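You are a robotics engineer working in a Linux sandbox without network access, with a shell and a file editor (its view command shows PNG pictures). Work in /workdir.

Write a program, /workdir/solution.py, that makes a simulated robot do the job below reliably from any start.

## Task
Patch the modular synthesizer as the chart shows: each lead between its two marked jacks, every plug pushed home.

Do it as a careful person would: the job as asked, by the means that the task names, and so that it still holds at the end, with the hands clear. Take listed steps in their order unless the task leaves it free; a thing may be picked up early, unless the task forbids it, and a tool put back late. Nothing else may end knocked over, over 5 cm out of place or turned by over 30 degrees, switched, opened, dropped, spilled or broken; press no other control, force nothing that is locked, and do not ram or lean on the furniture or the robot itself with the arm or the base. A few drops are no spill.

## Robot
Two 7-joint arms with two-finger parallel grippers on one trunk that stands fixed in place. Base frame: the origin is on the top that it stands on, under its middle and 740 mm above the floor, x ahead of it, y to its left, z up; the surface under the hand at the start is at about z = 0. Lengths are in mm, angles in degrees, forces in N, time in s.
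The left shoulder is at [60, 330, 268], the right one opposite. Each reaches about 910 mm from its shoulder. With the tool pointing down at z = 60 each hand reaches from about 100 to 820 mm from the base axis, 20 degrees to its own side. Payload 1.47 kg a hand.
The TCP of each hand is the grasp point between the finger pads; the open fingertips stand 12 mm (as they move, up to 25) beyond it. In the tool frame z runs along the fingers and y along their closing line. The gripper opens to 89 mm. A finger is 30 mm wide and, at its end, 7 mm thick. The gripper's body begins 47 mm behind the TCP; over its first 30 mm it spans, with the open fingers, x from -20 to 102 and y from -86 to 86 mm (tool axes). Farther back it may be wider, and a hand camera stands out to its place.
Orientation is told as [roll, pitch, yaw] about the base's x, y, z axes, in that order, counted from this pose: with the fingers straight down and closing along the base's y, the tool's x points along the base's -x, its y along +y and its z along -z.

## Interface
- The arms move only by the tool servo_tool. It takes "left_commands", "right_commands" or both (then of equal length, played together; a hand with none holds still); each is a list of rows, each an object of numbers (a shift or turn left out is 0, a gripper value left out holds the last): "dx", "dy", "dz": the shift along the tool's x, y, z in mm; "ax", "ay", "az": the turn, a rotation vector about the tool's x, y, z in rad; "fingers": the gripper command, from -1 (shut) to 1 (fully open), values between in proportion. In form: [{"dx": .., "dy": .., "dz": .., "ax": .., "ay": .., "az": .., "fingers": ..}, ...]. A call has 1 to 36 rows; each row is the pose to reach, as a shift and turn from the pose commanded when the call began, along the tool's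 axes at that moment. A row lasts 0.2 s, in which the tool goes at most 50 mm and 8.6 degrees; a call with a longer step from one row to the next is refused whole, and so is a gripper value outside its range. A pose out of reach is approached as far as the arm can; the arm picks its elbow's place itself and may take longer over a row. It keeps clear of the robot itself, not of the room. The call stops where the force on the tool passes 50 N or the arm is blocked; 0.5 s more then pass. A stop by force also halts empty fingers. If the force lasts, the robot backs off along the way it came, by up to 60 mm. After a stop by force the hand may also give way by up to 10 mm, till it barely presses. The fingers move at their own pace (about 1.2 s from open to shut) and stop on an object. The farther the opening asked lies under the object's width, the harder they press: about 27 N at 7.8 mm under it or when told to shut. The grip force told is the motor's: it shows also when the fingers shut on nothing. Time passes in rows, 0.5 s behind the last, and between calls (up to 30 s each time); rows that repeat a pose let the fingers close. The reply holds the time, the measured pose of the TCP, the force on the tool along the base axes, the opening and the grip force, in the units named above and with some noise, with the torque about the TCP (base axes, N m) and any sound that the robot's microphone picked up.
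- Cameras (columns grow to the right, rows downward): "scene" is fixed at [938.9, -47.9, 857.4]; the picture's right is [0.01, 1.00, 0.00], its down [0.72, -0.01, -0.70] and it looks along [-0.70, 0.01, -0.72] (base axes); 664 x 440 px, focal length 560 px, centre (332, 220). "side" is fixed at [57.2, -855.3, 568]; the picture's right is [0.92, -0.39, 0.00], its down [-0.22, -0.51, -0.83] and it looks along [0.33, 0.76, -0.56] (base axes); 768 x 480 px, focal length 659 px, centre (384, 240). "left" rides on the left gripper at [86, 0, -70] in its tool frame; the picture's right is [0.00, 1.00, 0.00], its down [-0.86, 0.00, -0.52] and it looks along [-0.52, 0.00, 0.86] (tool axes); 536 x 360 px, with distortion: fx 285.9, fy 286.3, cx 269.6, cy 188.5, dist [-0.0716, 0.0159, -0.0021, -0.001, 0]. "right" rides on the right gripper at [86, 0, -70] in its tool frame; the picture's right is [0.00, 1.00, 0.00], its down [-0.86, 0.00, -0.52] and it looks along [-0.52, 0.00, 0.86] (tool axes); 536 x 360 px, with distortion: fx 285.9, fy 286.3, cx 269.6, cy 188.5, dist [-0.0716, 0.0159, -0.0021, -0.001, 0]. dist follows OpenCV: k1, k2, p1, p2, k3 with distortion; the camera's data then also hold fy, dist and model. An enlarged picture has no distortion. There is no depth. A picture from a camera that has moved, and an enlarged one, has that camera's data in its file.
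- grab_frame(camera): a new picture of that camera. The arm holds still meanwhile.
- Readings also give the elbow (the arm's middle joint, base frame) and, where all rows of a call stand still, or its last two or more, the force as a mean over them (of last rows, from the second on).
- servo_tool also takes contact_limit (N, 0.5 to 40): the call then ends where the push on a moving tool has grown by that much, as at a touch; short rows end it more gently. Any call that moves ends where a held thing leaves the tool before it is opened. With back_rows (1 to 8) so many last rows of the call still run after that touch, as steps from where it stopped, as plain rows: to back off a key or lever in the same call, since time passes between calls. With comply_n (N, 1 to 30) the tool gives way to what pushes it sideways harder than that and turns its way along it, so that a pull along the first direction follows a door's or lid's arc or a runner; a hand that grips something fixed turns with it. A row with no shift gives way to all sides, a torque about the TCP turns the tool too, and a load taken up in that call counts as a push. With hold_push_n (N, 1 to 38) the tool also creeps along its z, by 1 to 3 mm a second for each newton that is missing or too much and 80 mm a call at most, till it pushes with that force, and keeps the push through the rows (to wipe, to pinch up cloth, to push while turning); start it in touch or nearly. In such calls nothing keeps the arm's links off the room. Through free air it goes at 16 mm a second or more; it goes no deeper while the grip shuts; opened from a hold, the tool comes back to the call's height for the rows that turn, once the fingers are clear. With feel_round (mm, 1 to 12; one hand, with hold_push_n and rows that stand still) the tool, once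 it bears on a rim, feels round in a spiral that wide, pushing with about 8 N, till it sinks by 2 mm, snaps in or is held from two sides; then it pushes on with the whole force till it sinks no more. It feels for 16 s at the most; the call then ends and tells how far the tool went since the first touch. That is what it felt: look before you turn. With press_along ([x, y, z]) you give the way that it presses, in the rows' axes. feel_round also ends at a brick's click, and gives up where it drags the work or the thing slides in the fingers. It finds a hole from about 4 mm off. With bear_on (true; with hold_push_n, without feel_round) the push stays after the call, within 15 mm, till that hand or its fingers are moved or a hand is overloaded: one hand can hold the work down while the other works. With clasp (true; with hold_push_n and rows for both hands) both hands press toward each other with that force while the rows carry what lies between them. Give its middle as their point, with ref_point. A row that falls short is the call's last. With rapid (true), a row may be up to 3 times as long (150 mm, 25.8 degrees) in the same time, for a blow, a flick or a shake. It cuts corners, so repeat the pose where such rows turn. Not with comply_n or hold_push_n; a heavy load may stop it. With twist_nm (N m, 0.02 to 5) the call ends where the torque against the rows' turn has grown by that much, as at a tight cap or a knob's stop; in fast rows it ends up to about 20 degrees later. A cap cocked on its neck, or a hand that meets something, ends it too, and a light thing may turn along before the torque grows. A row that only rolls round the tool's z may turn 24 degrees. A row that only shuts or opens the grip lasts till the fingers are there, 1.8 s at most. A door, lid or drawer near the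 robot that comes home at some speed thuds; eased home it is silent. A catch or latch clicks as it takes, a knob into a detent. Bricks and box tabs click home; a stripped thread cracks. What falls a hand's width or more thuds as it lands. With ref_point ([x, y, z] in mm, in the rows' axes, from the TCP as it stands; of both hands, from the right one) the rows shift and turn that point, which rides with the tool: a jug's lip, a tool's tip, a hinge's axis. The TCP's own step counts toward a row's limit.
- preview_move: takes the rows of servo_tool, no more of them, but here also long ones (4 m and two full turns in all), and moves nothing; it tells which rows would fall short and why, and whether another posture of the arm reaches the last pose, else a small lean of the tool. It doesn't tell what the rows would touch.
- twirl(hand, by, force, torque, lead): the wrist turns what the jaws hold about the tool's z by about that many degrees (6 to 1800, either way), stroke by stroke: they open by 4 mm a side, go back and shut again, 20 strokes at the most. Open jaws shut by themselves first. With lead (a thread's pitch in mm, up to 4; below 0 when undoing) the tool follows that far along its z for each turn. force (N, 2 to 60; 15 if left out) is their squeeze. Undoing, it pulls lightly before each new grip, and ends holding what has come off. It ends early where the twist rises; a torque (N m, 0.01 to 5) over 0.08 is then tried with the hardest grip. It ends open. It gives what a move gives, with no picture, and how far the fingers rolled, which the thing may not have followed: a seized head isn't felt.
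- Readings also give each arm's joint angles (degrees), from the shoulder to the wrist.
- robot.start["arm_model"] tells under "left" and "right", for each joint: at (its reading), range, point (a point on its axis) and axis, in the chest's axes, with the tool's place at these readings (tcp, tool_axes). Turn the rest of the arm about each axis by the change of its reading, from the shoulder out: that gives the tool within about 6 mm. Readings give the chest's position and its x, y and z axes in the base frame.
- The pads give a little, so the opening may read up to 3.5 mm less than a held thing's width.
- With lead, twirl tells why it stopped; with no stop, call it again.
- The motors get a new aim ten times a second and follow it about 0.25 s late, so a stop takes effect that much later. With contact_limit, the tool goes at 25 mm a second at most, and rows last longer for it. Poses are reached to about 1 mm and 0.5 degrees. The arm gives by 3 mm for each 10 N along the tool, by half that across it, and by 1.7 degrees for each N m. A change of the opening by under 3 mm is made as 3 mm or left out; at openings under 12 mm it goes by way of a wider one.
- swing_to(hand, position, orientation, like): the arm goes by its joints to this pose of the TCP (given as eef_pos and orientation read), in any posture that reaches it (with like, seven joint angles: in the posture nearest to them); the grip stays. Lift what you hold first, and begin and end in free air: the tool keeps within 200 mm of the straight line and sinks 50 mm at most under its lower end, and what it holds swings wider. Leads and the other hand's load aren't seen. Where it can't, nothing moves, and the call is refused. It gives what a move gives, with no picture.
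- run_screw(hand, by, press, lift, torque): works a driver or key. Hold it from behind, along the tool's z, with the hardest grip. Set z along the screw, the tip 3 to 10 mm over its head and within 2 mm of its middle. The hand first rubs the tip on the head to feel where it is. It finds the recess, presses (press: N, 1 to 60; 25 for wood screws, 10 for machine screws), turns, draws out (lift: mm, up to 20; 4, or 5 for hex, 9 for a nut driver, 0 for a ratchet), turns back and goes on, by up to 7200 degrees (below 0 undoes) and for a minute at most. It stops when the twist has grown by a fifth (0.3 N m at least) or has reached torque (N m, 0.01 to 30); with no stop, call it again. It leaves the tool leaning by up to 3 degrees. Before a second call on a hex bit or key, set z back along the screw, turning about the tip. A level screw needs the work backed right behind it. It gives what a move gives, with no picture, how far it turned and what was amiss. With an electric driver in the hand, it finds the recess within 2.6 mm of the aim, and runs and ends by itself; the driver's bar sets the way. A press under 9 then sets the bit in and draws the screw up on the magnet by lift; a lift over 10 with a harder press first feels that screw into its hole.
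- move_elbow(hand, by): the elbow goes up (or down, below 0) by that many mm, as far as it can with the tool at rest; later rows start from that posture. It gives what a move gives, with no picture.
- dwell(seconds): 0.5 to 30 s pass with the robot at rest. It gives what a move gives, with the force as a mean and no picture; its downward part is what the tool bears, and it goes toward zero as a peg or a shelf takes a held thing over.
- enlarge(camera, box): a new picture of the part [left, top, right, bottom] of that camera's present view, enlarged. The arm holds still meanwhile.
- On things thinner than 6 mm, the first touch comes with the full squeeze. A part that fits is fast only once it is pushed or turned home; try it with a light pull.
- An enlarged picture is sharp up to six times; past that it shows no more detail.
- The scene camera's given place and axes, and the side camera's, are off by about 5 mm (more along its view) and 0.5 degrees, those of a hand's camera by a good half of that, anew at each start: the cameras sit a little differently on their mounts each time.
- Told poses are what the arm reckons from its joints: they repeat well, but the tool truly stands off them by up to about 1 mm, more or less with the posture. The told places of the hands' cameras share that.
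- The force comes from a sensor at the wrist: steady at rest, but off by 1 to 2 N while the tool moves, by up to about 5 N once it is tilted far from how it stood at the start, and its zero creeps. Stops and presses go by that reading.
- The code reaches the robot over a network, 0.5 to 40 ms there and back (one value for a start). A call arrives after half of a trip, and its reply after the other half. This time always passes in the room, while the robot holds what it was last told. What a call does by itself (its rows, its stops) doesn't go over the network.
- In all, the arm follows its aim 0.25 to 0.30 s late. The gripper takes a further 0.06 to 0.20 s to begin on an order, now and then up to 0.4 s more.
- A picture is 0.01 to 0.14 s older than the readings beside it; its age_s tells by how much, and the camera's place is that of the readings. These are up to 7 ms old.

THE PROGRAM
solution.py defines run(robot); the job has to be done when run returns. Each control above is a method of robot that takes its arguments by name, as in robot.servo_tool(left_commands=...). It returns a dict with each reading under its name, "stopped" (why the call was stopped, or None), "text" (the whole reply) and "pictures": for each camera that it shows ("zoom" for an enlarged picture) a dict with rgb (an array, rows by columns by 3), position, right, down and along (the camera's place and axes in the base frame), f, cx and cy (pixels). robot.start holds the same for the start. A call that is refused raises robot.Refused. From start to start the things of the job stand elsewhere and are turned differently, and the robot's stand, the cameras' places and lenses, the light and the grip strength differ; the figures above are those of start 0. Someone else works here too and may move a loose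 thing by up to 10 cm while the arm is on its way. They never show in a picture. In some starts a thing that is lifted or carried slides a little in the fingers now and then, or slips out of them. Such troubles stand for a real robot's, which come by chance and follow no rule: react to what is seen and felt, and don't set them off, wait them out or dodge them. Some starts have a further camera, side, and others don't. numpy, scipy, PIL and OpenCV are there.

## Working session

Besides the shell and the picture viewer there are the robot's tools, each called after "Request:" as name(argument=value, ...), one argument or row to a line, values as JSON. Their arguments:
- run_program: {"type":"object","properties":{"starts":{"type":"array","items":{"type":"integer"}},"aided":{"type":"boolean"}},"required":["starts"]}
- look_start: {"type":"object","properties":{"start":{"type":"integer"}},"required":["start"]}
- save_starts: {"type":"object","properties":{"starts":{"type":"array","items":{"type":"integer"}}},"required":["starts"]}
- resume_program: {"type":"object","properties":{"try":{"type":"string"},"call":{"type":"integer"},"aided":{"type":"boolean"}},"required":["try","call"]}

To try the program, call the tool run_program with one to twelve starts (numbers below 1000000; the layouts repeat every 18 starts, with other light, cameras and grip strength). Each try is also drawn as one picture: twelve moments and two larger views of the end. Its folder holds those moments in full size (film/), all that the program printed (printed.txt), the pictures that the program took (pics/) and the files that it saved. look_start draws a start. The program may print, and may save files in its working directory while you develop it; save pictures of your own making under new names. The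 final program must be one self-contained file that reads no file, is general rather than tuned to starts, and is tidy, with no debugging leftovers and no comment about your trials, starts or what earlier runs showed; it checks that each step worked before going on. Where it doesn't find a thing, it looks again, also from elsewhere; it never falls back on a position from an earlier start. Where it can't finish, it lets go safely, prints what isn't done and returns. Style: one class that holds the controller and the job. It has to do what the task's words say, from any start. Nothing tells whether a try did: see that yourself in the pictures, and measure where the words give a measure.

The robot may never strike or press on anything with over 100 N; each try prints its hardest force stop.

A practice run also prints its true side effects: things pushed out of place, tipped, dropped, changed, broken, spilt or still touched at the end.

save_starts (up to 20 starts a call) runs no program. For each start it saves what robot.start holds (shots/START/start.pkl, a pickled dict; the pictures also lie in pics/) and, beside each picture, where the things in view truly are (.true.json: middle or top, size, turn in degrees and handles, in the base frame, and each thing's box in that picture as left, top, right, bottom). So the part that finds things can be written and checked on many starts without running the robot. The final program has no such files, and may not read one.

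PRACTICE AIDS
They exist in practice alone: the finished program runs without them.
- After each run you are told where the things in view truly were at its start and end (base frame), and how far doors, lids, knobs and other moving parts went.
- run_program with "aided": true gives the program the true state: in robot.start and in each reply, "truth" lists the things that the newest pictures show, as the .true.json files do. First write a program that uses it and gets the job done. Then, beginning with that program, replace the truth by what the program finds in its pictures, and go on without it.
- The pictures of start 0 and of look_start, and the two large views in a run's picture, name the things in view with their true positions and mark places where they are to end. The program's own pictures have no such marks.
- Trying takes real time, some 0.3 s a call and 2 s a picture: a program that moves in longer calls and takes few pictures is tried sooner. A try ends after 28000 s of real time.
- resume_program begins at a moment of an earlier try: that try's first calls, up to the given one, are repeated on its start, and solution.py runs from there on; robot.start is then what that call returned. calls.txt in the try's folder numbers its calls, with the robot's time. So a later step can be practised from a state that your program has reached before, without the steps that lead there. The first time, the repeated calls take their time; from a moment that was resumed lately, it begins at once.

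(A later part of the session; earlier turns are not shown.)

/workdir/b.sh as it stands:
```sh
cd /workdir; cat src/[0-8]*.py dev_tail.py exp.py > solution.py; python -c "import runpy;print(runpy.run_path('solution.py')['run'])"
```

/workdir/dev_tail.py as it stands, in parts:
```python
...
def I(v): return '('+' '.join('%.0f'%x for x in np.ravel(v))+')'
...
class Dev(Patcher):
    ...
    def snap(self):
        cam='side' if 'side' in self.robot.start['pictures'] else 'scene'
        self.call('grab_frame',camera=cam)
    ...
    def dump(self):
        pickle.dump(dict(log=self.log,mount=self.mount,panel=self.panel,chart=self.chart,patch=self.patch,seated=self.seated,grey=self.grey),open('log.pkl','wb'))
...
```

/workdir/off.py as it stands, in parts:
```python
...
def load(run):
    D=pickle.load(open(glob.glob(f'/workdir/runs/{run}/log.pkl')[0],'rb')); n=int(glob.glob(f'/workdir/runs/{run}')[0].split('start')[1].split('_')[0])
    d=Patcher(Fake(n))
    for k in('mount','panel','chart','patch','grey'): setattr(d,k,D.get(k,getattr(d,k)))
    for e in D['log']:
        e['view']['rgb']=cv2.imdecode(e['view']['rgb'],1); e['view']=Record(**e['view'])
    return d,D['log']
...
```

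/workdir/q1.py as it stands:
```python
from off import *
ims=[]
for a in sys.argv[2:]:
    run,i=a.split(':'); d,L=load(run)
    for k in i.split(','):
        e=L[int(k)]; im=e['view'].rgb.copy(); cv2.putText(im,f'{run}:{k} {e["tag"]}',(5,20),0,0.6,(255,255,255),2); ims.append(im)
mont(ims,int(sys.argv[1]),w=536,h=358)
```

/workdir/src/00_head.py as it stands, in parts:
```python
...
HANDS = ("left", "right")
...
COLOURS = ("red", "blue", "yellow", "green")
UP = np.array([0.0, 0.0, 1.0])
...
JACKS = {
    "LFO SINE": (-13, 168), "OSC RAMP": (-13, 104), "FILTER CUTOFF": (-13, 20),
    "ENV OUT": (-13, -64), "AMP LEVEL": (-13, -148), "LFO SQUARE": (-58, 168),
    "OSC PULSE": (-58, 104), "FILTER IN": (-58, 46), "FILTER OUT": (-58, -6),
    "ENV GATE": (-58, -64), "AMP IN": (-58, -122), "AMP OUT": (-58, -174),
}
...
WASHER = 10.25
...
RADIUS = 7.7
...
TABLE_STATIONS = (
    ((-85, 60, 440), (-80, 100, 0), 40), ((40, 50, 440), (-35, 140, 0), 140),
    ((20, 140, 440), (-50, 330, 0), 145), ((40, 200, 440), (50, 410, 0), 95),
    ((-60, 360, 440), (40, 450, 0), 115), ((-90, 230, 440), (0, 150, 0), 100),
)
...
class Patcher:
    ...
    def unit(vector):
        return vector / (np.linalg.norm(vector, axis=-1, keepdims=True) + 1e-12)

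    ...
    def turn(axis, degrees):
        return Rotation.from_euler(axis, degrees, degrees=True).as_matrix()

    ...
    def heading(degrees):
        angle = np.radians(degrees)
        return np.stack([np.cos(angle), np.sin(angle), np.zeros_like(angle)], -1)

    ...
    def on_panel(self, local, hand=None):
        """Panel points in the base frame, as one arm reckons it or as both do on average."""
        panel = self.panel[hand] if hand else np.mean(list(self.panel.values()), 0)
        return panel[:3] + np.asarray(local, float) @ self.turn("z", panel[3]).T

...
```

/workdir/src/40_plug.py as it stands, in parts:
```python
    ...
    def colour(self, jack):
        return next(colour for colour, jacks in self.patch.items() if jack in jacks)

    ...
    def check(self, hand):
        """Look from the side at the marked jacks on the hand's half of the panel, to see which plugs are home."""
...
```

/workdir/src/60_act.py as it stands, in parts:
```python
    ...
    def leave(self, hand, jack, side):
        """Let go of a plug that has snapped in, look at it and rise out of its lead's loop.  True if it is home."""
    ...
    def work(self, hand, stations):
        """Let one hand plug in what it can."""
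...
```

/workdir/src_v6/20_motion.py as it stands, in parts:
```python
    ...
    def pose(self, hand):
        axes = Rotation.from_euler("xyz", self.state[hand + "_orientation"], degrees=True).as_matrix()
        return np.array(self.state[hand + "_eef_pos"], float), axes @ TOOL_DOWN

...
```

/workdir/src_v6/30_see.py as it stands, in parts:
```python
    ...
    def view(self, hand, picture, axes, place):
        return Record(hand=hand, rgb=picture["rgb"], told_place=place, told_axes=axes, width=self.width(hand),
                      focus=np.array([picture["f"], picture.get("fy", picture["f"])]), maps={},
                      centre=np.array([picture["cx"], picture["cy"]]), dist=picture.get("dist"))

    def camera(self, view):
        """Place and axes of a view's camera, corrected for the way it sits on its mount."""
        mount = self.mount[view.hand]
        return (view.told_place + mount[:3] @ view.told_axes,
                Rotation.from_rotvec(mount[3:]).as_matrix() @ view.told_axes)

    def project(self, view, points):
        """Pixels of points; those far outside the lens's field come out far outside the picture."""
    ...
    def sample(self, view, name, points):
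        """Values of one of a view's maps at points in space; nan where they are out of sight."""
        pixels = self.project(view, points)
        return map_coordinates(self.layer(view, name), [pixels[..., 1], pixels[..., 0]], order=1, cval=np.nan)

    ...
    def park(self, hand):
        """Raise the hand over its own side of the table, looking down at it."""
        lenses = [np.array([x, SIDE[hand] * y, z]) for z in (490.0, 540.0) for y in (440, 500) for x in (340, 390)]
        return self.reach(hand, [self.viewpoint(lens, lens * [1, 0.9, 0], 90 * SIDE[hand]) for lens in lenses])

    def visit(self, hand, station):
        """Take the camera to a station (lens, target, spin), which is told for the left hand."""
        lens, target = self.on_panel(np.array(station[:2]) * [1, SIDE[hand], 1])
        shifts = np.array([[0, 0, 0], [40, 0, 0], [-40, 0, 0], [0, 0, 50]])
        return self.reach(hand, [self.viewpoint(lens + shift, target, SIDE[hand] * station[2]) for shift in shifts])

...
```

```bash
cd /workdir && cat > body5.py <<'E'
CASES={1110:('FILTER OUT',192),1405:('FILTER OUT',192),694:('FILTER IN',228)}
def body(d,hand,S):
    t=d.state['t']; jack,az=CASES[min(CASES,key=lambda k:abs(k-t))]
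    d.calibrated=set(HANDS)
    print('tied',d.held[hand].tied)
    d.leave(hand,jack,d.heading(float(az))); print(I(d.pose(hand)[0]),d.seated,d.proud)
    d.visit(hand,TABLE_STATIONS[0]); d.snap(); print(I(d.pose(hand)[0]))
    if d.proud: d.work(hand,TABLE_STATIONS)
    d.park(hand); d.check(hand); d.park(hand); print(d.seated,d.proud)
E
python mkres.py body5.py 029_start2018:150:1110.2 029_start2030:176:1405.0 029_start2022:87:694.6 && sh b.sh; cat src/50_plan.py
```

```text
<function run at 0x7f085ac12700>

    # ---------------------------------------------------------------- planning

    def hold(self, plug, slant, behind=0.0):
        """A plug in the tool frame when the fingers' corners take its barrel, or its cord that far behind it.

        Below 0 they take its shaft.  A long end of cord counts as a short one, since it hangs down.
        The cord leads to an anchor, to which it is tied if the lead's other plug is in a jack.
        """
        flip, way = np.sign(slant), 1 if abs(slant) <= 90 else -1
        sin, cos = np.sin(np.radians(abs(slant))), np.cos(np.radians(slant))
        axis, normal = np.array([flip * sin, 0, cos]), np.array([flip * cos, 0, -sin])
        reach = MIDDLE + min(behind, STIFF) + way * (0.18 * min(abs(slant), 180 - abs(slant)) - 1)
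        tied = [self.mouth(jack) + 90 * UP for jack in self.patch[plug.colour] if jack in self.seated]
        free = [other.tip - 130 * other.axis for other in self.loose
                if other.colour == plug.colour and other is not plug]
        corner = np.array([-12.5 * flip * way, 0, 22]) + (0.5 if behind < 0 else 3) * normal
        return Record(colour=plug.colour, tip=corner + reach * axis, axis=axis, behind=behind, tied=bool(tied),
                      anchor=(tied + free + [plug.tip - 200 * plug.axis])[0])

    def tool_pose(self, held, tip, axis, side):
        """The tool pose that brings a held plug to a tip and axis, with the hand toward a side of it."""
        side = self.unit(side - (side @ axis) * axis)
        normal = self.unit(held.axis[2] * held.axis - UP)
        axes = np.c_[axis, side, np.cross(axis, side)] @ np.array([held.axis, normal, np.cross(held.axis, normal)])
        return tip - axes @ held.tip, axes

    def rate(self, hand, poses, balls, world, ways):
        """Postures for tool poses that are come to along ways, as (index of the pose, joints, cost)."""
        place, axes = (np.array(part) for part in zip(*poses))
        parts = np.linspace(0, 1, 4)[:, None, None, None]
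        centres = place[:, None] + balls[:, :3] @ axes.transpose(0, 2, 1) + parts * ways[:, None]
        gaps = (self.room(centres, world) - balls[:, 3]).min(0)
        press = self.cord_press(centres, balls[:, 3], world).max(0)
        tips = balls[:, 3] < 10
        cost = (0.3 * np.maximum(4 - gaps[:, ~tips].min(1), 0) + 0.6 * press[:, tips].max(1)
                + 0.06 * press[:, ~tips].max(1))
        clear = np.flatnonzero((gaps[:, tips].min(1) > -0.5) & (gaps[:, ~tips].min(1) > -1))
        owner, joints = self.postures(hand, [poses[i] for i in clear])
        if not len(owner):
            return []
        owner = clear[owner]
        raised, exact = self.solve(hand, place[owner] + ways[owner], axes[owner], joints, False, 8)
        gaps = self.gaps(hand, joints, balls, world)[0]
        clear = exact & (gaps[:, len(balls):].min(1) > 0) & (gaps.min(1) > -2)
        cost = cost[owner] + np.maximum(self.strain(hand, joints), self.strain(hand, raised))
        return list(zip(owner[clear], raised[clear], cost[clear]))

    def sides(self, axis):
        """The sides from which the hand may come to a plug or cord with this axis."""
        if abs(axis[2]) > 0.7:
            sides = self.heading(np.arange(0, 360, 30.0))
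        else:
            across = self.unit(np.cross(axis, UP))
            sides = np.cross(across, axis) + np.outer([0, -0.12, 0.12, -0.3, 0.3, -0.5, 0.5], across)
        return self.unit(sides - np.outer(sides @ axis, axis))

    def grasps(self, hand, plug, options, opening=OPENING):
        """The possible ones of some options (slant, behind, tip, axis, side) to take a plug or its cord."""
        if not options:
            return []
        holds = [self.hold(plug, slant, behind) for slant, behind, *_ in options]
        poses = [self.tool_pose(held, *option[2:]) for held, option in zip(holds, options)]
        ways = 1.5 * HOVER * np.array([option[-1] for option in options])
        world = self.obstacles(hand, None if holds[0].behind > 0 else plug)
        return [Record(plug=plug, slant=options[i][0], held=holds[i], side=options[i][-1], opening=opening,
                       joints=joints, goal=poses[i], pose=(poses[i][0] + ways[i], poses[i][1]), jack=None,
                       cost=cost + 3 * abs(poses[i][1][2, 1]))
                for i, joints, cost in self.rate(hand, poses, self.hand_balls(opening), world, ways)]

    def plug_grasps(self, hand, plug):
        slants = SLANTS if self.standing(plug) else SLANTS + STEEP_SLANTS
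        return self.grasps(hand, plug, [(slant, 0, plug.tip, plug.axis, side)
                                        for slant in slants for side in self.sides(plug.axis)])

    def shaft_grasps(self, hand, plug):
        """The ways to take a plug by its shaft, with narrow fingers that fit in close beside the case."""
        return self.grasps(hand, plug, [(flip * slant, behind, plug.tip, plug.axis, side) for flip in (1, -1)
                                        for slant, behind in SHAFT_GRIPS for side in self.sides(plug.axis)], NARROW)

    def cord_grasps(self, hand, plug):
        """The ways to take a plug by its cord, which is followed from the plug's end."""
        points, way = self.cords[plug.colour], -plug.axis
        spots, seen = [plug.tip - TAIL * plug.axis], [False]
        while len(spots) < 14 and (len(spots) < 4 or any(seen[-3:])):
            near = points[np.linalg.norm(points - spots[-1] - 16 * way, axis=1) < 11]
            seen.append(len(near) > 1)
            way = self.unit(near.mean(0) - spots[-1]) if seen[-1] else way
            spots.append(spots[-1] + 16 * way)
        options = []
        for i in np.flatnonzero(seen[:-1]):
            axis, behind = self.unit(spots[i - 1] - spots[i + 1]), TAIL - MIDDLE + 16 * i
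            lying = spots[i][2] < self.floor(hand) + 12
            axis = self.unit(axis * [1, 1, 0]) if lying else axis
            for side in self.sides(axis)[:1 if lying else None]:
                spot = spots[i] - 8 * side
                spot[2] = max(spot[2], self.floor(hand) + 6.2)
                tip = spot + (MIDDLE + min(behind, STIFF)) * axis
                options += [(slant, behind, tip, axis, side) for slant in CORD_SLANTS]
        return self.grasps(hand, plug, options)

    def entry(self, held, jack, mouth, side, world):
        """The best path for a plug's tip from beside a jack to past it, and the risk of catching a cord on it."""
        length, bearing, beyond = ENTRIES.T[..., None]
        ways = np.cos(np.radians(bearing)) * side + np.sin(np.radians(bearing)) * np.cross(UP, side)
        starts, ends = length * ways, -beyond * ways
        cords = world.cords.data - mouth
        over, low = (cords[(cords[:, 2] > -5) & (cords[:, 2] < top)] * [1, 1, 0] for top in (np.inf, 40))
        shadow = self.rod_distance(over, starts, starts + 35 * side).min(0, initial=99)
        crossed = self.rod_distance(low, starts, 0 * ends).min(0, initial=99)
        risk = (np.maximum(28 - shadow, 0) / 5 + np.maximum(18 - crossed, 0) / (3 + beyond[:, 0] / 15)
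                + (length + beyond)[:, 0] / 80)
        for earlier in self.entered[jack]:
            risk += (4 * np.exp(-np.sum((starts - earlier.path[0]) ** 2, 1) / 50 ** 2) - beyond[:, 0] / 40
                     + 2 * max(side @ earlier.side, 0) ** 4)
        place, axes = self.tool_pose(held, mouth + SKIM * UP, -UP, side)
        balls = self.tool_balls(2 * RADIUS, held)
        for i in np.argsort(risk):
            centres = place + balls[:, :3] @ axes.T + np.linspace(starts[i], ends[i], 12)[:, None]
            if not length[i] or (self.room(centres, world) - balls[:, 3]).min() > 0:
                return np.array([starts[i], ends[i]]), risk[i]

    def insertions(self, hand, held, jack, world):
        """The ways to put a held plug into a jack, each with the posture that hovers over its entry."""
        mouth, sides = self.mouth(jack, hand), self.heading(np.arange(0, 360, 12.0))
        poses = [self.tool_pose(held, mouth - COLLAR * UP, -UP, side) for side in sides]
        paths, risks = zip(*(self.entry(held, jack, mouth, side, world) for side in sides))
        ways = np.array(paths)[:, 0] + (COLLAR + HOVER) * UP
        costs = risks + np.maximum(sides @ (self.on_panel([1, 0, 0]) - self.on_panel([0, 0, 0])), 0)
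        return [Record(side=sides[i], path=paths[i], joints=joints, goal=poses[i],
                       pose=(poses[i][0] + ways[i], poses[i][1]), cost=cost + costs[i])
                for i, joints, cost in self.rate(hand, poses, self.hand_balls(OPENING - 4), world, ways)]

    def layings(self, hand, held):
        """The ways to lay a held plug down beside the case, where it is easily taken again."""
        world, poses, costs = self.obstacles(hand), [], []
        for x, y, azimuth in itertools.product((-80, -30, 20, 70), (250, 290, 330, 370), (75, 105, 135, 165)):
            tail = self.on_panel([x, SIDE[hand] * y, RADIUS + 5 - PANEL_HEIGHT], hand)
            axis = self.heading(SIDE[hand] * azimuth)
            body = tail + np.array([[0], [MIDDLE - 25], [TAIL]]) * axis
            crowd = np.maximum(50 - world.cords.query(body)[0], 0).max()
            slack = abs(np.linalg.norm(held.anchor - tail) - 210)
            farthest = body[2] + max(held.behind - STIFF, 0) * axis
            if abs(farthest[1]) < TABLE_REACH and self.room(body + 20 * UP, world).min() > 25:
                poses.append(self.tool_pose(held, body[2], axis, UP))
                costs.append(crowd / 8 + slack / 50 + 2 * axis @ self.unit(held.anchor - tail)
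                             + 3 * (y < 280 and azimuth > 120))
        ways = np.tile(HOVER * UP, (len(poses), 1))
        rated = self.rate(hand, poses, self.hand_balls(OPENING), world, ways) if poses else []
        return [Record(joints=joints, goal=poses[i], pose=(poses[i][0] + ways[i], poses[i][1]), cost=cost + costs[i])
                for i, joints, cost in rated]

    def rank(self, hand, start, held, ways):
        """Ways to bring a held plug somewhere from a posture, as (cost, way), the best first."""
        if not ways:
            return []
        change = np.array([way.joints for way in ways]) - start
        path = start + np.linspace(0.2, 1, 9)[:, None, None] * change
        snag = self.snag(hand, path.reshape(-1, 7), held).reshape(len(path), -1)
        costs = [way.cost for way in ways] + 0.15 * np.sum(change ** 2, 1) + 0.06 * snag.max(0) + 0.08 * snag[-1]
        return [(costs[i], ways[i]) for i in np.argsort(costs) if snag[-1, i] < 70]

    def feasible(self, hand, ways):
        """Those of the ways whose goals the robot can take, found one by one."""
        verdicts = {}
        for way in ways:
            key = id(way.goal)
            if key not in verdicts and len(verdicts) < 80:
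                verdicts[key] = self.possible(hand, way.goal)
            if verdicts.get(key):
                yield way

    def standing(self, plug):
        """The open jack of its lead in which a plug stands, or None."""
        for jack in self.open_jacks(plug.colour):
            offset = plug.tip - self.mouth(jack)
            if plug.axis[2] < -0.9 and np.linalg.norm(offset[:2]) < 8 and offset[2] < 0:
                return jack
        return None

    def next_jack(self, plug):
        """A lead goes first into its nearer jack, so that its other plug stays beside the case."""
        taken = [self.standing(other) for other in self.loose if other is not plug]
        jacks = sorted(self.open_jacks(plug.colour),
                       key=lambda jack: (jack in taken, abs(self.to_panel(plug.tip)[1] - JACKS[jack][1])))
        return self.standing(plug) or jacks[0]

    def burden(self, colour):
        """How far another unfinished lead lies above this one where the two meet."""
        mine, rise = self.cords[colour], 0.0
        for other in COLOURS:
            theirs = self.cords[other]
            apart = np.linalg.norm(mine[:, None, :2] - theirs[:, :2], axis=2)
            if other != colour and self.open_jacks(other) and apart.min(initial=99) < 9:
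                upper, lower = theirs[(apart < 14).any(0), 2], mine[(apart < 14).any(1), 2]
                rise = max(rise, upper.clip(0, 25).mean() - lower.clip(0, 25).mean())
        return rise

    def urgency(self, plug):
        """Lower for plugs that should go first: of a lead that is begun or lies on top, and for the back row."""
        begun = len(self.open_jacks(plug.colour)) == 1
        front = min(JACKS[jack][0] for jack in self.patch[plug.colour]) < -30
        return (-20 * begun - 20 * bool(self.standing(plug)) + 3 * front + 4 * min(self.burden(plug.colour), 2)
                + 60 * max(0.85 - plug.score, 0))

    def choices(self, hand, plug):
        """The grasps of a plug with their costs; those without a jack only serve to lay it elsewhere."""
        jack, world = self.next_jack(plug), self.obstacles(hand, plug)
        if self.standing(plug):
            return [Record(**vars(grasp) | {"jack": jack}) for grasp in self.plug_grasps(hand, plug)]
        world.cords = self.cloud(self.cords[other] for other in COLOURS if other != plug.colour)
        ways = {slant: self.insertions(hand, self.hold(plug, slant), jack, world) for slant in SLANTS}
        if not any(ways.values()):
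            return []
        detour = 12 + 3 * self.relaid.count(plug.colour)
        grasps = self.plug_grasps(hand, plug)
        for grasp in grasps:
            ranked = self.rank(hand, grasp.joints, grasp.held, ways.get(grasp.slant))
            direct = ranked[0][0] + ((grasp.slant - 48) / 14) ** 2 if ranked else np.inf
            grasp.jack = jack if direct < detour else None
            grasp.cost += min(direct, detour) + (grasp.slant < 0)
        for grasp in self.shaft_grasps(hand, plug) + self.cord_grasps(hand, plug):
            behind = max(grasp.held.behind, 0)
            grasp.cost += detour + 2 + behind / (15 if grasp.held.tied else 40) + abs(abs(grasp.slant) - 90) / 30
            grasps.append(grasp)
        return grasps

    def plan(self, hand):
        """The best grasp of a loose plug for this hand, or None.  What was tried before counts against it."""
        grasps = []
        for plug in self.loose:
            if SIDE[hand] * self.to_panel(plug.tip)[1] < -120:
                continue
            tried = [place for tip, place in self.tried if np.linalg.norm(plug.tip - tip) < 20]
            urgency = self.urgency(plug) + 2 * len(tried)
            for grasp in self.choices(hand, plug):
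                grasp.cost += urgency + sum(6 for place in tried if np.linalg.norm(grasp.pose[0] - place) < 25)
                grasps.append(grasp)
        return next(self.feasible(hand, sorted(grasps, key=lambda grasp: grasp.cost)), None)
```

Request:
resume_program(
  try="029_start2018",
  call=751,
)

```text
start 2018: the program ran to its end; ended at 1145 s after 20 calls; force stops 0; side effects: none; picture: runs/031_start2018/film.png
truly, at the start (base frame, mm): red patch lead middle [472.0, 256.0, 4.0]; red patch plug middle [332.0, 272.0, 8.0], turned -87.0 degrees; red patch plug middle [335.0, 224.0, 8.0], turned -87.0 degrees; blue patch lead middle [327.0, 300.0, 4.0]; blue patch plug middle [196.0, 317.0, 8.0], turned -101.0 degrees; blue patch plug middle [187.0, 270.0, 8.0], turned -101.0 degrees; yellow patch lead middle [307.0, -380.0, 4.0]; yellow patch plug middle [164.0, -385.0, 8.0], turned -73.0 degrees; yellow patch plug middle [179.0, -431.0, 8.0], turned -73.0 degrees; green patch lead middle [492.0, -332.0, 4.0]; green patch plug middle [357.0, -290.0, 8.0], turned -97.0 degrees; green patch plug middle [351.0, -338.0, 8.0], turned -97.0 degrees; modular volume knob middle [412.0, -188.0, 62.0], turned to 135.0 degrees (shut 0.0, open 270.0); modular decay knob middle [412.0, -104.0, 62.0], turned to 135.0 degrees (shut 0.0, open 270.0); modular rate knob middle [412.0, 128.0, 62.0], turned to 135.0 degrees (shut 0.0, open 270.0); modular pitch knob middle [412.0, 64.0, 62.0], turned to 135.0 degrees (shut 0.0, open 270.0)
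truly, at the end (base frame, mm): red patch lead middle [324.0, -18.0, 89.0]; red patch plug middle [338.0, 64.0, 60.0], turned -32.0 degrees; red patch plug middle [293.0, 6.0, 60.0], turned 167.0 degrees; blue patch lead middle [335.0, 36.0, 102.0]; blue patch plug middle [338.0, -20.0, 60.0], turned -23.0 degrees; blue patch plug middle [338.0, 128.0, 60.0], turned -71.0 degrees; yellow patch lead middle [238.0, -115.0, 161.0]; yellow patch plug middle [293.0, -46.0, 60.0], turned -126.0 degrees; yellow patch plug middle [293.0, -162.0, 60.0], turned -151.0 degrees; green patch lead middle [366.0, -149.0, 194.0]; green patch plug middle [338.0, -104.0, 60.0], turned -60.0 degrees; green patch plug middle [338.0, -188.0, 60.0], turned -136.0 degrees; modular volume knob middle [412.0, -188.0, 62.0], turned to 135.0 degrees (shut 0.0, open 270.0)
truly, parts that move: modular volume knob turns from 0 (shut) to 270 (open) degrees: 135 at the start, 135 to 135 on the way, 135 at the end; modular decay knob turns from 0 (shut) to 270 (open) degrees: 135 at the start, 135 to 135 on the way, 135 at the end; modular rate knob turns from 0 (shut) to 270 (open) degrees: 135 at the start, 135 to 135 on the way, 135 at the end; modular pitch knob turns from 0 (shut) to 270 (open) degrees: 135 at the start, 135 to 135 on the way, 135 at the end; modular tone knob turns from 0 (shut) to 270 (open) degrees: 135 at the start, 135 to 135 on the way, 135 at the end
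tied True
(203 -66 328) {'OSC RAMP': 'red', 'FILTER IN': 'red', 'LFO SINE': 'blue', 'FILTER CUTOFF': 'blue', 'AMP LEVEL': 'green', 'ENV OUT': 'green', 'AMP IN': 'yellow', 'FILTER OUT': 'yellow'} {}
(297 -133 390)
{'OSC RAMP': 'red', 'FILTER IN': 'red', 'LFO SINE': 'blue', 'FILTER CUTOFF': 'blue', 'AMP LEVEL': 'green', 'ENV OUT': 'green', 'AMP IN': 'yellow', 'FILTER OUT': 'yellow'} {}
```

Request:
resume_program(
  try="029_start2030",
  call=921,
)

```text
start 2030: the program ran to its end; ended at 1470 s after 37 calls; force stops 0; side effects: none; picture: runs/032_start2030/film.png
truly, at the start (base frame, mm): red patch lead middle [224.0, 217.0, 4.0]; red patch plug middle [82.0, 213.0, 8.0], turned -79.0 degrees; red patch plug middle [92.0, 166.0, 8.0], turned -79.0 degrees; blue patch lead middle [354.0, 289.0, 4.0]; blue patch plug middle [213.0, 282.0, 8.0], turned -77.0 degrees; blue patch plug middle [224.0, 235.0, 8.0], turned -76.0 degrees; yellow patch lead middle [287.0, -433.0, 4.0]; yellow patch plug middle [148.0, -422.0, 8.0], turned -85.0 degrees; yellow patch plug middle [148.0, -461.0, 8.0], turned -88.0 degrees; green patch lead middle [354.0, -337.0, 4.0]; green patch plug middle [211.0, -303.0, 8.0], turned -97.0 degrees; green patch plug middle [221.0, -342.0, 8.0], turned -101.0 degrees; modular pitch knob middle [362.0, 64.0, 62.0], turned to 135.0 degrees (shut 0.0, open 270.0); modular rate knob middle [362.0, 128.0, 62.0], turned to 135.0 degrees (shut 0.0, open 270.0); modular volume knob middle [362.0, -188.0, 62.0], turned to 135.0 degrees (shut 0.0, open 270.0); modular tone knob middle [362.0, -20.0, 62.0], turned to 135.0 degrees (shut 0.0, open 270.0)
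truly, at the end (base frame, mm): red patch lead middle [244.0, 71.0, 180.0]; red patch plug middle [288.0, 64.0, 60.0], turned 64.0 degrees; red patch plug middle [243.0, 6.0, 60.0], turned 80.0 degrees; blue patch lead middle [240.0, 37.0, 104.0]; blue patch plug middle [288.0, 128.0, 60.0], turned -56.0 degrees; blue patch plug middle [288.0, -20.0, 60.0], turned -142.0 degrees; yellow patch lead middle [191.0, -110.0, 173.0]; yellow patch plug middle [243.0, -46.0, 64.0], turned -124.0 degrees; yellow patch plug middle [243.0, -162.0, 60.0], turned -151.0 degrees; green patch lead middle [251.0, -94.0, 99.0]; green patch plug middle [288.0, -104.0, 60.0], turned -21.0 degrees; green patch plug middle [288.0, -188.0, 60.0], turned -160.0 degrees; modular volume knob middle [362.0, -188.0, 62.0], turned to 135.0 degrees (shut 0.0, open 270.0)
truly, parts that move: modular pitch knob turns from 0 (shut) to 270 (open) degrees: 135 at the start, 135 to 135 on the way, 135 at the end; modular rate knob turns from 0 (shut) to 270 (open) degrees: 135 at the start, 135 to 135 on the way, 135 at the end; modular volume knob turns from 0 (shut) to 270 (open) degrees: 135 at the start, 135 to 135 on the way, 135 at the end; modular tone knob turns from 0 (shut) to 270 (open) degrees: 135 at the start, 135 to 135 on the way, 135 at the end; modular decay knob turns from 0 (shut) to 270 (open) degrees: 135 at the start, 135 to 135 on the way, 135 at the end
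tied True
(146 -68 329) {'LFO SINE': 'blue', 'FILTER CUTOFF': 'blue', 'OSC RAMP': 'red', 'FILTER IN': 'red', 'AMP LEVEL': 'green', 'ENV OUT': 'green', 'AMP IN': 'yellow', 'FILTER OUT': 'yellow'} {}
(247 -133 390)
{'LFO SINE': 'blue', 'FILTER CUTOFF': 'blue', 'OSC RAMP': 'red', 'FILTER IN': 'red', 'AMP LEVEL': 'green', 'ENV OUT': 'green', 'AMP IN': 'yellow'} {'FILTER OUT': np.float64(2.70000000000001)}
unseated {'FILTER OUT'}@32
```

Request:
resume_program(
  try="029_start2022",
  call=446,
)

```text
start 2022: the program ran to its end; ended at 769 s after 50 calls; force stops 0; side effects: none; picture: runs/033_start2022/film.png
truly, at the start (base frame, mm): red patch lead middle [282.0, 280.0, 4.0]; red patch plug middle [142.0, 262.0, 8.0], turned -73.0 degrees; red patch plug middle [156.0, 216.0, 8.0], turned -73.0 degrees; blue patch lead middle [455.0, 428.0, 4.0]; blue patch plug middle [324.0, 375.0, 8.0], turned -58.0 degrees; blue patch plug middle [350.0, 334.0, 8.0], turned -58.0 degrees; yellow patch lead middle [445.0, -360.0, 4.0]; yellow patch plug middle [312.0, -408.0, 8.0], turned -60.0 degrees; yellow patch plug middle [336.0, -449.0, 8.0], turned -60.0 degrees; green patch lead middle [195.0, -133.0, 25.0]; green patch plug middle [121.0, -219.0, 8.0], turned -57.0 degrees; green patch plug middle [147.0, -259.0, 8.0], turned -57.0 degrees; modular rate knob middle [362.0, 128.0, 62.0], turned to 135.0 degrees (shut 0.0, open 270.0); modular pitch knob middle [362.0, 64.0, 62.0], turned to 135.0 degrees (shut 0.0, open 270.0); modular volume knob middle [362.0, -188.0, 62.0], turned to 135.0 degrees (shut 0.0, open 270.0); modular decay knob middle [362.0, -104.0, 62.0], turned to 135.0 degrees (shut 0.0, open 270.0)
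truly, at the end (base frame, mm): red patch lead middle [272.0, 87.0, 94.0]; red patch plug middle [288.0, 64.0, 60.0], turned -19.0 degrees; red patch plug middle [243.0, 6.0, 60.0], turned 92.0 degrees; blue patch lead middle [248.0, 27.0, 98.0]; blue patch plug middle [288.0, -20.0, 60.0], turned 70.0 degrees; blue patch plug middle [288.0, 128.0, 60.0], turned -12.0 degrees; yellow patch lead middle [445.0, -360.0, 4.0]; yellow patch plug middle [312.0, -408.0, 8.0], turned -60.0 degrees; yellow patch plug middle [336.0, -449.0, 8.0], turned -60.0 degrees; green patch lead middle [195.0, -133.0, 25.0]; green patch plug middle [121.0, -219.0, 8.0], turned -57.0 degrees; green patch plug middle [147.0, -259.0, 8.0], turned -57.0 degrees; modular volume knob middle [362.0, -188.0, 62.0], turned to 135.0 degrees (shut 0.0, open 270.0)
truly, parts that move: modular rate knob turns from 0 (shut) to 270 (open) degrees: 135 at the start, 135 to 135 on the way, 135 at the end; modular pitch knob turns from 0 (shut) to 270 (open) degrees: 135 at the start, 135 to 135 on the way, 135 at the end; modular volume knob turns from 0 (shut) to 270 (open) degrees: 135 at the start, 135 to 135 on the way, 135 at the end; modular decay knob turns from 0 (shut) to 270 (open) degrees: 135 at the start, 135 to 135 on the way, 135 at the end; modular tone knob turns from 0 (shut) to 270 (open) degrees: 135 at the start, 135 to 135 on the way, 135 at the end
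tied True
(188 -56 166) {'LFO SINE': 'blue', 'FILTER CUTOFF': 'blue', 'OSC RAMP': 'red', 'FILTER IN': 'red'} {}
(245 54 390)
{'LFO SINE': 'blue', 'FILTER CUTOFF': 'blue', 'OSC RAMP': 'red', 'FILTER IN': 'red'} {}
```

```bash
cd /workdir && cat runs/032_start2030/trace.txt runs/033_start2022/trace.txt | cut -c1-250; ls runs/032_start2030/pics
```

```text
[c7 1421s p2] SEAT True ['FILTER OUT nan', 'FILTER OUT nan']
[c32 1457s p9] CHECK right ['FILTER OUT nan', 'AMP IN -0.3', 'ENV OUT -0.1', 'AMP LEVEL 0.1', 'FILTER OUT 2.7']
[c32 1457s p9] !! unseated {'FILTER OUT'}
[c5 703s p0]   touch back_out leave (187 -57 129) (4 2 1)
[c10 708s p2]   touch shift back_out (189 -55 177) (4 2 -1)
[c11 709s p2] SEAT True ['FILTER IN nan', 'FILTER IN nan']
[c47 764s p11] CHECK left ['OSC RAMP 0.1', 'FILTER IN nan', 'LFO SINE nan', 'FILTER CUTOFF nan', 'FILTER IN 0.1', 'FILTER CUTOFF 0.3']
1003_zoom.json
1003_zoom.png
1004_zoom.json
1004_zoom.png
1005_zoom.json
1005_zoom.png
1006_zoom.json
1006_zoom.png
1008_zoom.json
1008_zoom.png
1014_zoom.json
1014_zoom.png
1018_zoom.json
1018_zoom.png
990_zoom.json
990_zoom.png
992_zoom.json
992_zoom.png
994_scene.json
994_scene.png
998_scene.json
998_scene.png
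```

```bash
cd /workdir && python q1.py 3 032_start2030:0,1,2,6,7,8 033_start2022:0,1,3
```

```text
(no output)
```

View /workdir/v/a.png

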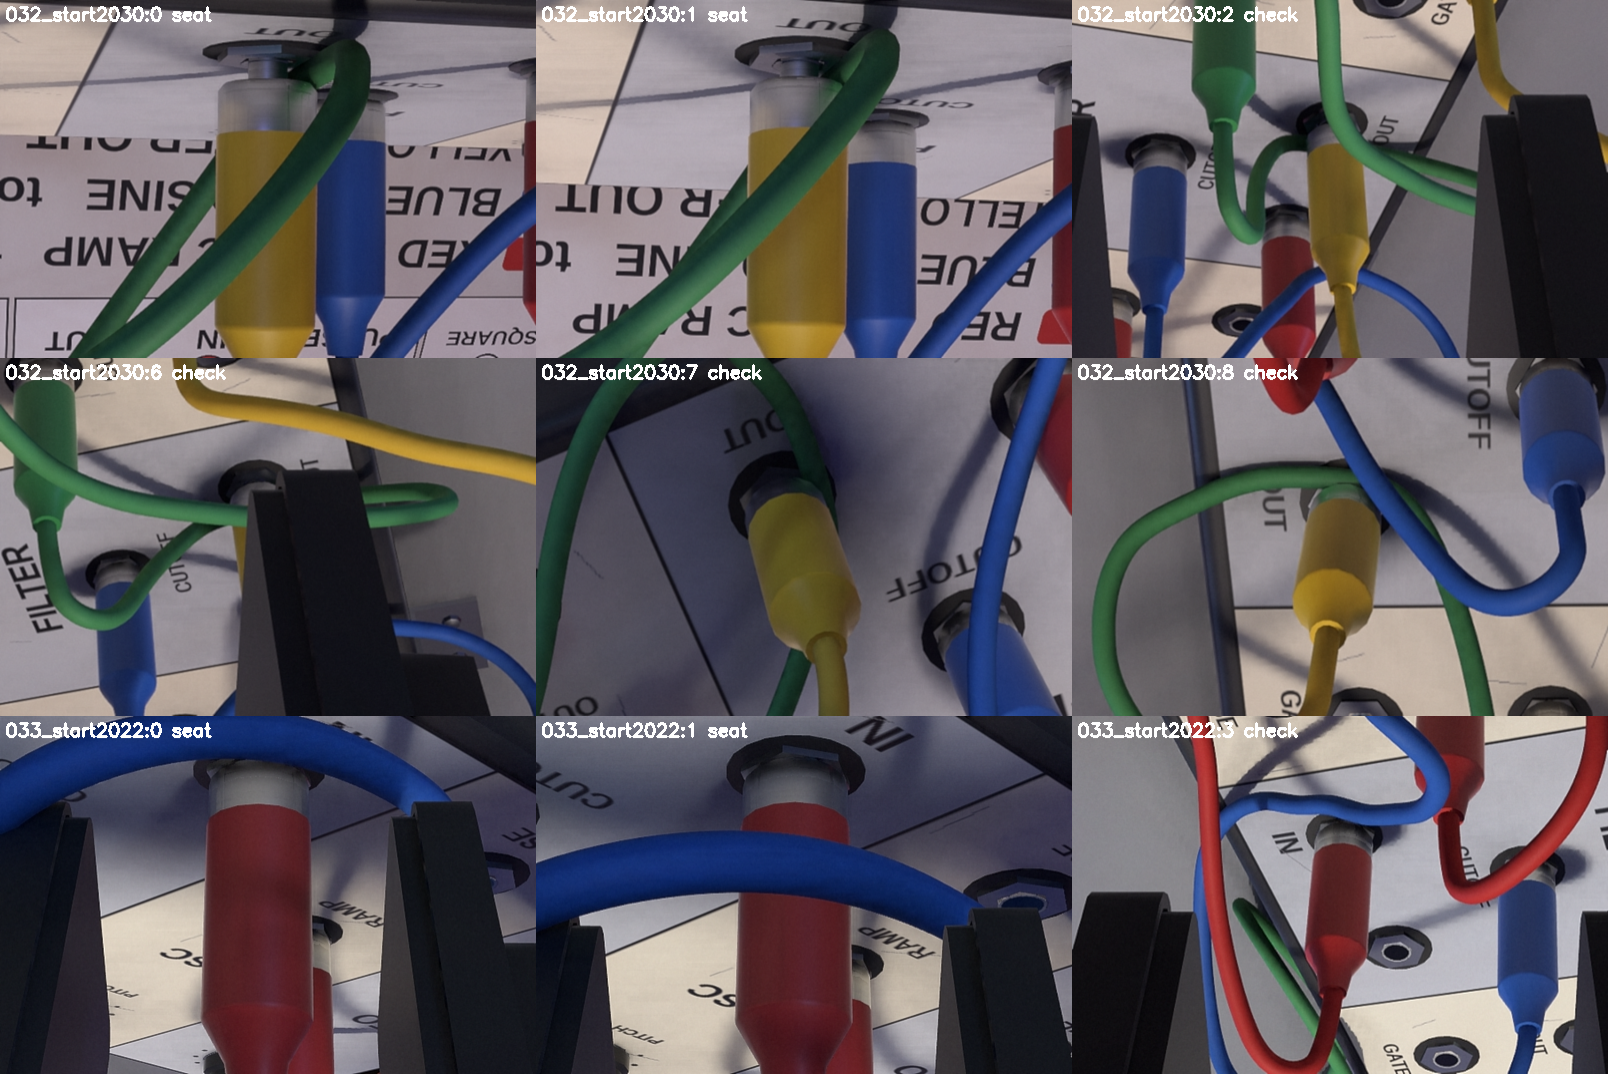

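```bash
cd /workdir && sed -n 1,110p src/30_see.py; cat off.py; ls runs | tr '\n' ' '
```

```text
    # ---------------------------------------------------------------- pictures

    def look(self, hand, points=None):
        """A picture from the hand's camera, enlarged around points if these are given."""
        if points is None:
            picture = self.call("grab_frame", camera=hand)["pictures"][hand]
        else:
            pixels = self.project(self.whole_view(hand), points)
            size = np.array(self.robot.start["pictures"][hand]["rgb"].shape[1::-1], float)
            half = size / 2 * np.clip(np.max(np.ptp(pixels, axis=0) / size), 1 / 6, 1)
            middle = np.clip((pixels.min(0) + pixels.max(0)) / 2, half, size - half)
            box = np.r_[middle - half, middle + half].round().astype(int).tolist()
            picture = self.call("enlarge", camera=hand, box=box)["pictures"]["zoom"]
        return self.view(hand, picture, np.array([picture[key] for key in ("right", "down", "along")]),
                         np.array(picture["position"]))

    def whole_view(self, hand):
        """The camera as it stands now, without a new picture."""
        place, axes = self.pose(hand)
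        return self.view(hand, self.robot.start["pictures"][hand], LENS_AXES @ axes.T, place + axes @ LENS)

    def view(self, hand, picture, axes, place):
        return Record(hand=hand, rgb=picture["rgb"], told_place=place, told_axes=axes, width=self.width(hand),
                      focus=np.array([picture["f"], picture.get("fy", picture["f"])]), maps={},
                      centre=np.array([picture["cx"], picture["cy"]]), dist=picture.get("dist"))

    def camera(self, view):
        """Place and axes of a view's camera, corrected for the way it sits on its mount."""
        mount = self.mount[view.hand]
        return (view.told_place + mount[:3] @ view.told_axes,
                Rotation.from_rotvec(mount[3:]).as_matrix() @ view.told_axes)

    def project(self, view, points):
        """Pixels of points; those far outside the lens's field come out far outside the picture."""
        place, axes = self.camera(view)
        local = (points - place) @ axes.T
        depth = np.maximum(local[..., 2], 1e-3)
        x, y = np.clip(local[..., 0] / depth, -1.6, 1.6), np.clip(local[..., 1] / depth, -1.6, 1.6)
        if view.dist is not None:
            k1, k2, p1, p2, k3 = view.dist
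            square = x * x + y * y
            scale = 1 + square * (k1 + square * (k2 + square * k3))
            x, y = (x * scale + 2 * p1 * x * y + p2 * (square + 2 * x * x),
                    y * scale + 2 * p2 * x * y + p1 * (square + 2 * y * y))
        return np.stack([x, y], -1) * view.focus + view.centre

    def rays(self, view, pixels):
        matrix = np.array([[view.focus[0], 0, view.centre[0]], [0, view.focus[1], view.centre[1]], [0, 0, 1]])
        flat = cv2.undistortPoints(np.array(pixels, float).reshape(-1, 1, 2), matrix, view.dist)[:, 0]
        return self.unit(np.c_[flat, np.ones(len(flat))] @ self.camera(view)[1])

    def sample(self, view, name, points):
        """Values of one of a view's maps at points in space; nan where they are out of sight."""
        pixels = self.project(view, points)
        return map_coordinates(self.layer(view, name), [pixels[..., 1], pixels[..., 0]], order=1, cval=np.nan)

    @staticmethod
    def chroma(rgb):
        """Log ratios of red and of blue to green."""
        red, green, blue = np.log(rgb + 8.0).transpose(2, 0, 1)
        return np.array([red - green, blue - green], np.float32)

    def layer(self, view, name):
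        """A map of a picture: log brightness ('light'), a channel's root, or how much it is of a colour."""
        if not view.maps:
            rgb = cv2.GaussianBlur(view.rgb.astype(np.float32), (0, 0), 0.6)
            warm, cold = self.chroma(rgb) - self.grey[view.hand]
            tints = {"red": (warm + np.minimum(cold, -0.2 * cold) - 0.22) / 0.4,
                     "blue": np.maximum(np.minimum((-warm - 0.09) / 0.17, (cold + 0.4 * warm) / 0.15),
                                        (cold - 2 * np.maximum(warm, 0) - 0.85) / 0.3),
                     "yellow": (-cold - np.abs(warm - 0.1) - 0.17) / 0.35,
                     "green": np.minimum((-warm - 0.1) / 0.25, (-cold - 0.4 * warm) / 0.2)}
            view.maps = {colour: np.clip(tint, 0, 1) for colour, tint in tints.items()}
            view.maps["any"] = np.max(list(view.maps.values()), 0)
            view.maps["light"] = np.log(rgb.mean(2) + 8)
            view.maps.update(zip("RGB", np.sqrt(rgb + 4).transpose(2, 0, 1).copy()))
            if view.width > 20:
                hidden = self.finger_mask(view)
                for layer in view.maps.values():
                    layer[hidden] = np.nan
        return view.maps[name]

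    def finger_mask(self, view):
        """The pixels that the view's own fingers cover."""
        mask = np.zeros(view.rgb.shape[:2], np.uint8)
        axes = view.told_axes.T @ LENS_AXES
        y = view.width / 2
        tip = 25 - 13 * (view.width / 89) ** 4
        blocks = (((-15, 15), (y + 0.5, y + 7), (tip - 40, tip)), ((-8, 8), (y + 7, y + 14), (tip - 45, tip - 7)),
                  ((-14, 14), (y + 3, y + 21), (tip - 62, tip - 40)),
                  ((-8, 8), (y + 14, y + 52), (tip - 72, tip - 50)))
        for block in blocks:
            corners = np.stack(np.meshgrid(*block), -1).reshape(-1, 3)
            for side in (-1, 1):
                pixels = self.project(view, view.told_place + (corners * [1, side, 1] - LENS) @ axes.T)
                cv2.fillConvexPoly(mask, cv2.convexHull(pixels.round().astype(np.int32)), 1)
        return mask > 0

    # ---------------------------------------------------------------- the synthesizer and the chart

    def ring_contrast(self, view, centres):
        """How well each point stands in the middle of a jack's dark washer on the light panel."""
        spokes = self.heading(np.arange(0, 360, 22.5))
        around = centres[..., None, :]
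        contrast = (self.sample(view, "light", around + (WASHER + 2.5) * spokes)
                    - self.sample(view, "light", around + (WASHER - 1.2) * spokes))
        return np.sort(np.nan_to_num(contrast, nan=-1), -1)[..., 3]

    def find_panel(self, view):
        """The panel's pose (x, y, z, yaw) from the pattern of its jacks, or None."""
import glob,pickle,sys
exec(''.join(open(f).read() for f in sorted(glob.glob('/workdir/src/[0-8]*.py'))))
np.set_printoptions(precision=1, suppress=True, linewidth=200)
class Fake:
    class Refused(Exception): pass
    def __init__(s,n): s.start=pickle.load(open(f'/workdir/shots/{n%18}/start.pkl','rb'))
def load(run):
    D=pickle.load(open(glob.glob(f'/workdir/runs/{run}/log.pkl')[0],'rb')); n=int(glob.glob(f'/workdir/runs/{run}')[0].split('start')[1].split('_')[0])
    d=Patcher(Fake(n))
    for k in('mount','panel','chart','patch','grey'): setattr(d,k,D.get(k,getattr(d,k)))
    for e in D['log']:
        e['view']['rgb']=cv2.imdecode(e['view']['rgb'],1); e['view']=Record(**e['view'])
    return d,D['log']
def mont(ims,cols,f='/workdir/v/a.png',w=None,h=None):
    w=w or ims[0].shape[1]; h=h or ims[0].shape[0]
    ims=[cv2.resize(i,(w,h),interpolation=cv2.INTER_AREA) for i in ims]
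    while len(ims)%cols: ims.append(0*ims[0])
    cv2.imwrite(f,np.vstack([np.hstack(ims[i:i+cols]) for i in range(0,len(ims),cols)])[...,::-1])
RGB=dict(zip(COLOURS,([255,0,0],[60,120,255],[255,255,0],[0,255,0])))
def top(d,side=True):
    im=np.zeros((560,700,3),np.uint8)
    f=lambda p:np.stack([350-p[...,1]/2,330-p[...,0]/2],-1).astype(int)
    g=lambda p:np.stack([350-p[...,1]/2,540-p[...,2]/2],-1).astype(int)
    cv2.rectangle(im,tuple(f(d.on_panel([92,214,0])).tolist()),tuple(f(d.on_panel([-92,-214,0])).tolist()),(90,90,90))
    for c,P in d.cords.items():
        for q in (f(P),g(P)): im[q[:,1].clip(0,559),q[:,0].clip(0,699)]=RGB[c]
    for p in d.loose:
        for h in(f,g): cv2.line(im,tuple(h(p.tip).tolist()),tuple(h(p.tip-53*p.axis).tolist()),(255,255,255))
    return im
def cmp(p,truth):
    T=[t for t in truth if t['name']==p.colour+' patch plug']; c=p.tip-36*p.axis
    if not T: return 'no truth'
    t=min(T,key=lambda t:np.linalg.norm(c-t['centre']))
    az=np.degrees(np.arctan2(p.axis[1],p.axis[0]))
    return '%s %.2f d%s az%.0f dyaw%.0f el%.0f(%s)'%(p.colour,p.score,c-t['centre'],az,(az+90-t['yaw']+90)%180-90,np.degrees(np.arcsin(p.axis[2])),t.get('tilt'))
002_start0 003_start0 004_start0 005_start0 006_start0 006_start10 006_start3 007_start13 007_start2 007_start23 007_start28 007_start32 007_start43 007_start48 007_start8 008_start0 008_start43 008_start8 009_start8 010_start1 010_start11 010_start3 010_start8 011_start0 011_start1 011_start11 011_start14 011_start3 011_start8 012_start0 013_start0 013_start1 014_start0 014_start1 014_start11 014_start14 014_start2 014_start3 014_start5 014_start7 015_start3 016_start0 017_start1 018_start7 019_start2 020_start0 021_start1 022_start7 023_start0 023_start1 023_start10 023_start12 023_start13 023_start2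 023_start3 023_start4 023_start6 023_start7 023_start8 023_start9 025_start135 026_start135 027_start126 027_start129 027_start131 027_start132 027_start133 027_start134 027_start137 027_start138 027_start140 027_start141 027_start142 027_start143 028_start1008 028_start1009 028_start1010 028_start1011 028_start1012 028_start1013 028_start1014 028_start1015 028_start1016 028_start1017 028_start1018 028_start1021 029_start2018 029_start2020 029_start2022 029_start2023 029_start2024 029_start2025 029_start2027 029_start2028 029_start2030 029_start2031 029_start2032 029_start2033 030_start2022 031_start2018 032_start2030 033_start2022 
```

```bash
cd /workdir && cat > r4.py <<'E'
from off import *
import os
def strips(d,view,jack):
    hand=view.hand
    centre, heights = d.on_panel([*JACKS[jack], 0], hand), np.arange(-4, 42, 0.2)
    front = d.unit((d.camera(view)[0] - centre) * [1, 1, 0])
    spokes = np.array([front @ d.turn("z", angle) for angle in np.linspace(-30, 30, 7)])
    lifted = centre + heights[:, None, None] * UP
    return dict(own=d.colour(jack),tints={c:d.sample(view,c,lifted+RADIUS*spokes) for c in COLOURS},light=d.sample(view,'light',lifted[heights<4]+WASHER*spokes),
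       wt={c:d.sample(view,c,lifted[heights<4]+WASHER*spokes) for c in COLOURS},blight=d.sample(view,'light',lifted+RADIUS*spokes))
out=[]
for run in sorted(os.listdir('runs')):
    if run[:3] not in('025','027','029','031','032','033') or not os.path.exists(f'runs/{run}/log.pkl'): continue
    d,L=load(run)
    for i,e in enumerate(L):
        if e['tag'] not in('seat','check'): continue
        v=e['view']
        if v.dist is not None: continue
        if e['tag']=='seat': jack=e['arg']
        else:
            js=[j for js in d.patch.values() for j in js]
            px=d.project(v,np.array([d.on_panel([*JACKS[j],20],v.hand) for j in js])); jack=js[np.linalg.norm(px-np.array(v.rgb.shape[1::-1])/2,axis=1).argmin()]
        if not isinstance(jack,str): continue
        out.append(dict(run=run,i=i,tag=e['tag'],jack=jack,seated=jack in e['seated'],**strips(d,v,jack))); v.maps={}
pickle.dump(out,open('strips2.pkl','wb')); print(len(out))
E
python r4.py
```

```text
646
```

```bash
cd /workdir && cat > r5.py <<'E'
import pickle,numpy as np,collections
D=pickle.load(open('strips2.pkl','rb')); H=np.arange(-4,42,0.2)
def old(e):
    tint=np.minimum(e['tints'][e['own']],0.5); light=e['light']
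    if np.isnan(tint).any() or np.isnan(light).any(): return np.nan
    if tint.mean()<0.03: return np.inf
    b,w=H[[np.cumsum(0.5*tint.max()-tint,0).argmax(0),np.diff(light,axis=0).argmin(0)]]
    r=b-w-9.5; m=np.median(r)
    return m if np.sum(np.abs(r-m)<0.7)>=5 and m>-2 else np.nan
def new(e,need=4):
    tint=np.minimum(e['tints'][e['own']],0.5); light=e['light']
    if np.isnan(tint).any() or np.isnan(light).any(): return np.nan
    if tint.mean()<0.03: return np.inf
    cord=np.max([t for c,t in e['tints'].items() if c!=e['own']],0)>0.6
    i=np.cumsum((0.5*tint.max()-tint)*~cord,0).argmax(0); j=np.diff(light,axis=0).argmin(0)
    k=np.arange(7)
    hid=np.array([cord[max(a-3,0):a+5,n].any() for n,a in enumerate(i)])
    r=(H[i]-H[j]-9.5)[~hid]
    if len(r)<need: return np.nan
    m=np.median(r)
    return m if np.sum(np.abs(r-m)<0.7)>=need and m>-2 else np.nan
def cls(r): return 'nan' if np.isnan(r) else 'inf' if np.isinf(r) else 'flush' if r<0.6 else 'mid' if r<0.9 else 'slight' if r<4 else 'high'
if __name__=='__main__':
  for f in(old,new,lambda e:new(e,5)):
    print(collections.Counter((e['tag'],cls(f(e))) for e in D))
  for e in D:
    a,b,c=old(e),new(e),new(e,5)
    if {cls(a),cls(b),cls(c)}-{'flush','nan'}: print(e['run'],e['i'],e['tag'],e['jack'],e['seated'],'%.1f %.1f %.1f'%(a,b,c))
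E
python r5.py
```

```text
Counter({('check', 'flush'): 304, ('seat', 'flush'): 164, ('check', 'nan'): 111, ('seat', 'nan'): 42, ('check', 'inf'): 17, ('check', 'high'): 4, ('check', 'slight'): 2, ('check', 'mid'): 1, ('seat', 'slight'): 1})
Counter({('check', 'flush'): 312, ('seat', 'flush'): 174, ('check', 'nan'): 100, ('seat', 'nan'): 30, ('check', 'inf'): 17, ('check', 'slight'): 5, ('check', 'high'): 4, ('seat', 'slight'): 3, ('check', 'mid'): 1})
Counter({('check', 'flush'): 308, ('seat', 'flush'): 166, ('check', 'nan'): 108, ('seat', 'nan'): 38, ('check', 'inf'): 17, ('check', 'high'): 3, ('seat', 'slight'): 3, ('check', 'slight'): 2, ('check', 'mid'): 1})
027_start129 125 check ENV OUT True 10.1 nan nan
027_start142 226 check FILTER IN True nan 29.0 nan
027_start142 345 check LFO SINE True 0.7 0.7 0.7
029_start2018 167 check FILTER CUTOFF True nan 3.5 nan
029_start2023 124 check FILTER OUT False inf inf inf
029_start2023 126 check ENV OUT False inf inf inf
029_start2023 127 check AMP LEVEL False inf inf inf
029_start2023 129 check ENV OUT False inf inf inf
029_start2023 130 check AMP LEVEL False inf inf inf
029_start2023 131 check FILTER OUT False inf inf inf
029_start2023 132 check ENV OUT False inf inf inf
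029_start2023 134 check FILTER OUT False inf inf inf
029_start2023 135 check ENV OUT False inf inf inf
029_start2023 136 check AMP LEVEL False inf inf inf
029_start2025 155 check AMP IN True inf inf inf
029_start2025 158 check AMP IN True inf inf inf
029_start2025 160 check AMP IN True inf inf inf
029_start2025 162 check AMP IN True inf inf inf
029_start2027 148 check FILTER OUT False inf inf inf
029_start2027 149 check AMP IN False 6.7 6.7 6.7
029_start2027 153 check AMP IN False 6.9 6.9 6.9
029_start2027 154 check FILTER OUT False inf inf inf
029_start2027 156 check FILTER OUT False inf inf inf
029_start2027 157 check AMP IN False nan 5.9 5.9
029_start2030 177 seat FILTER OUT True 1.5 1.5 1.5
029_start2030 178 seat FILTER OUT True nan 1.5 1.5
029_start2030 189 check FILTER OUT True 1.3 0.9 0.9
029_start2032 126 check FILTER CUTOFF True 13.5 -0.1 -0.1
032_start2030 0 seat FILTER OUT True nan 3.5 3.5
032_start2030 2 check FILTER OUT True nan 3.3 nan
032_start2030 7 check FILTER OUT True 2.7 2.6 2.6
033_start2022 3 check FILTER IN True nan 3.5 nan
```

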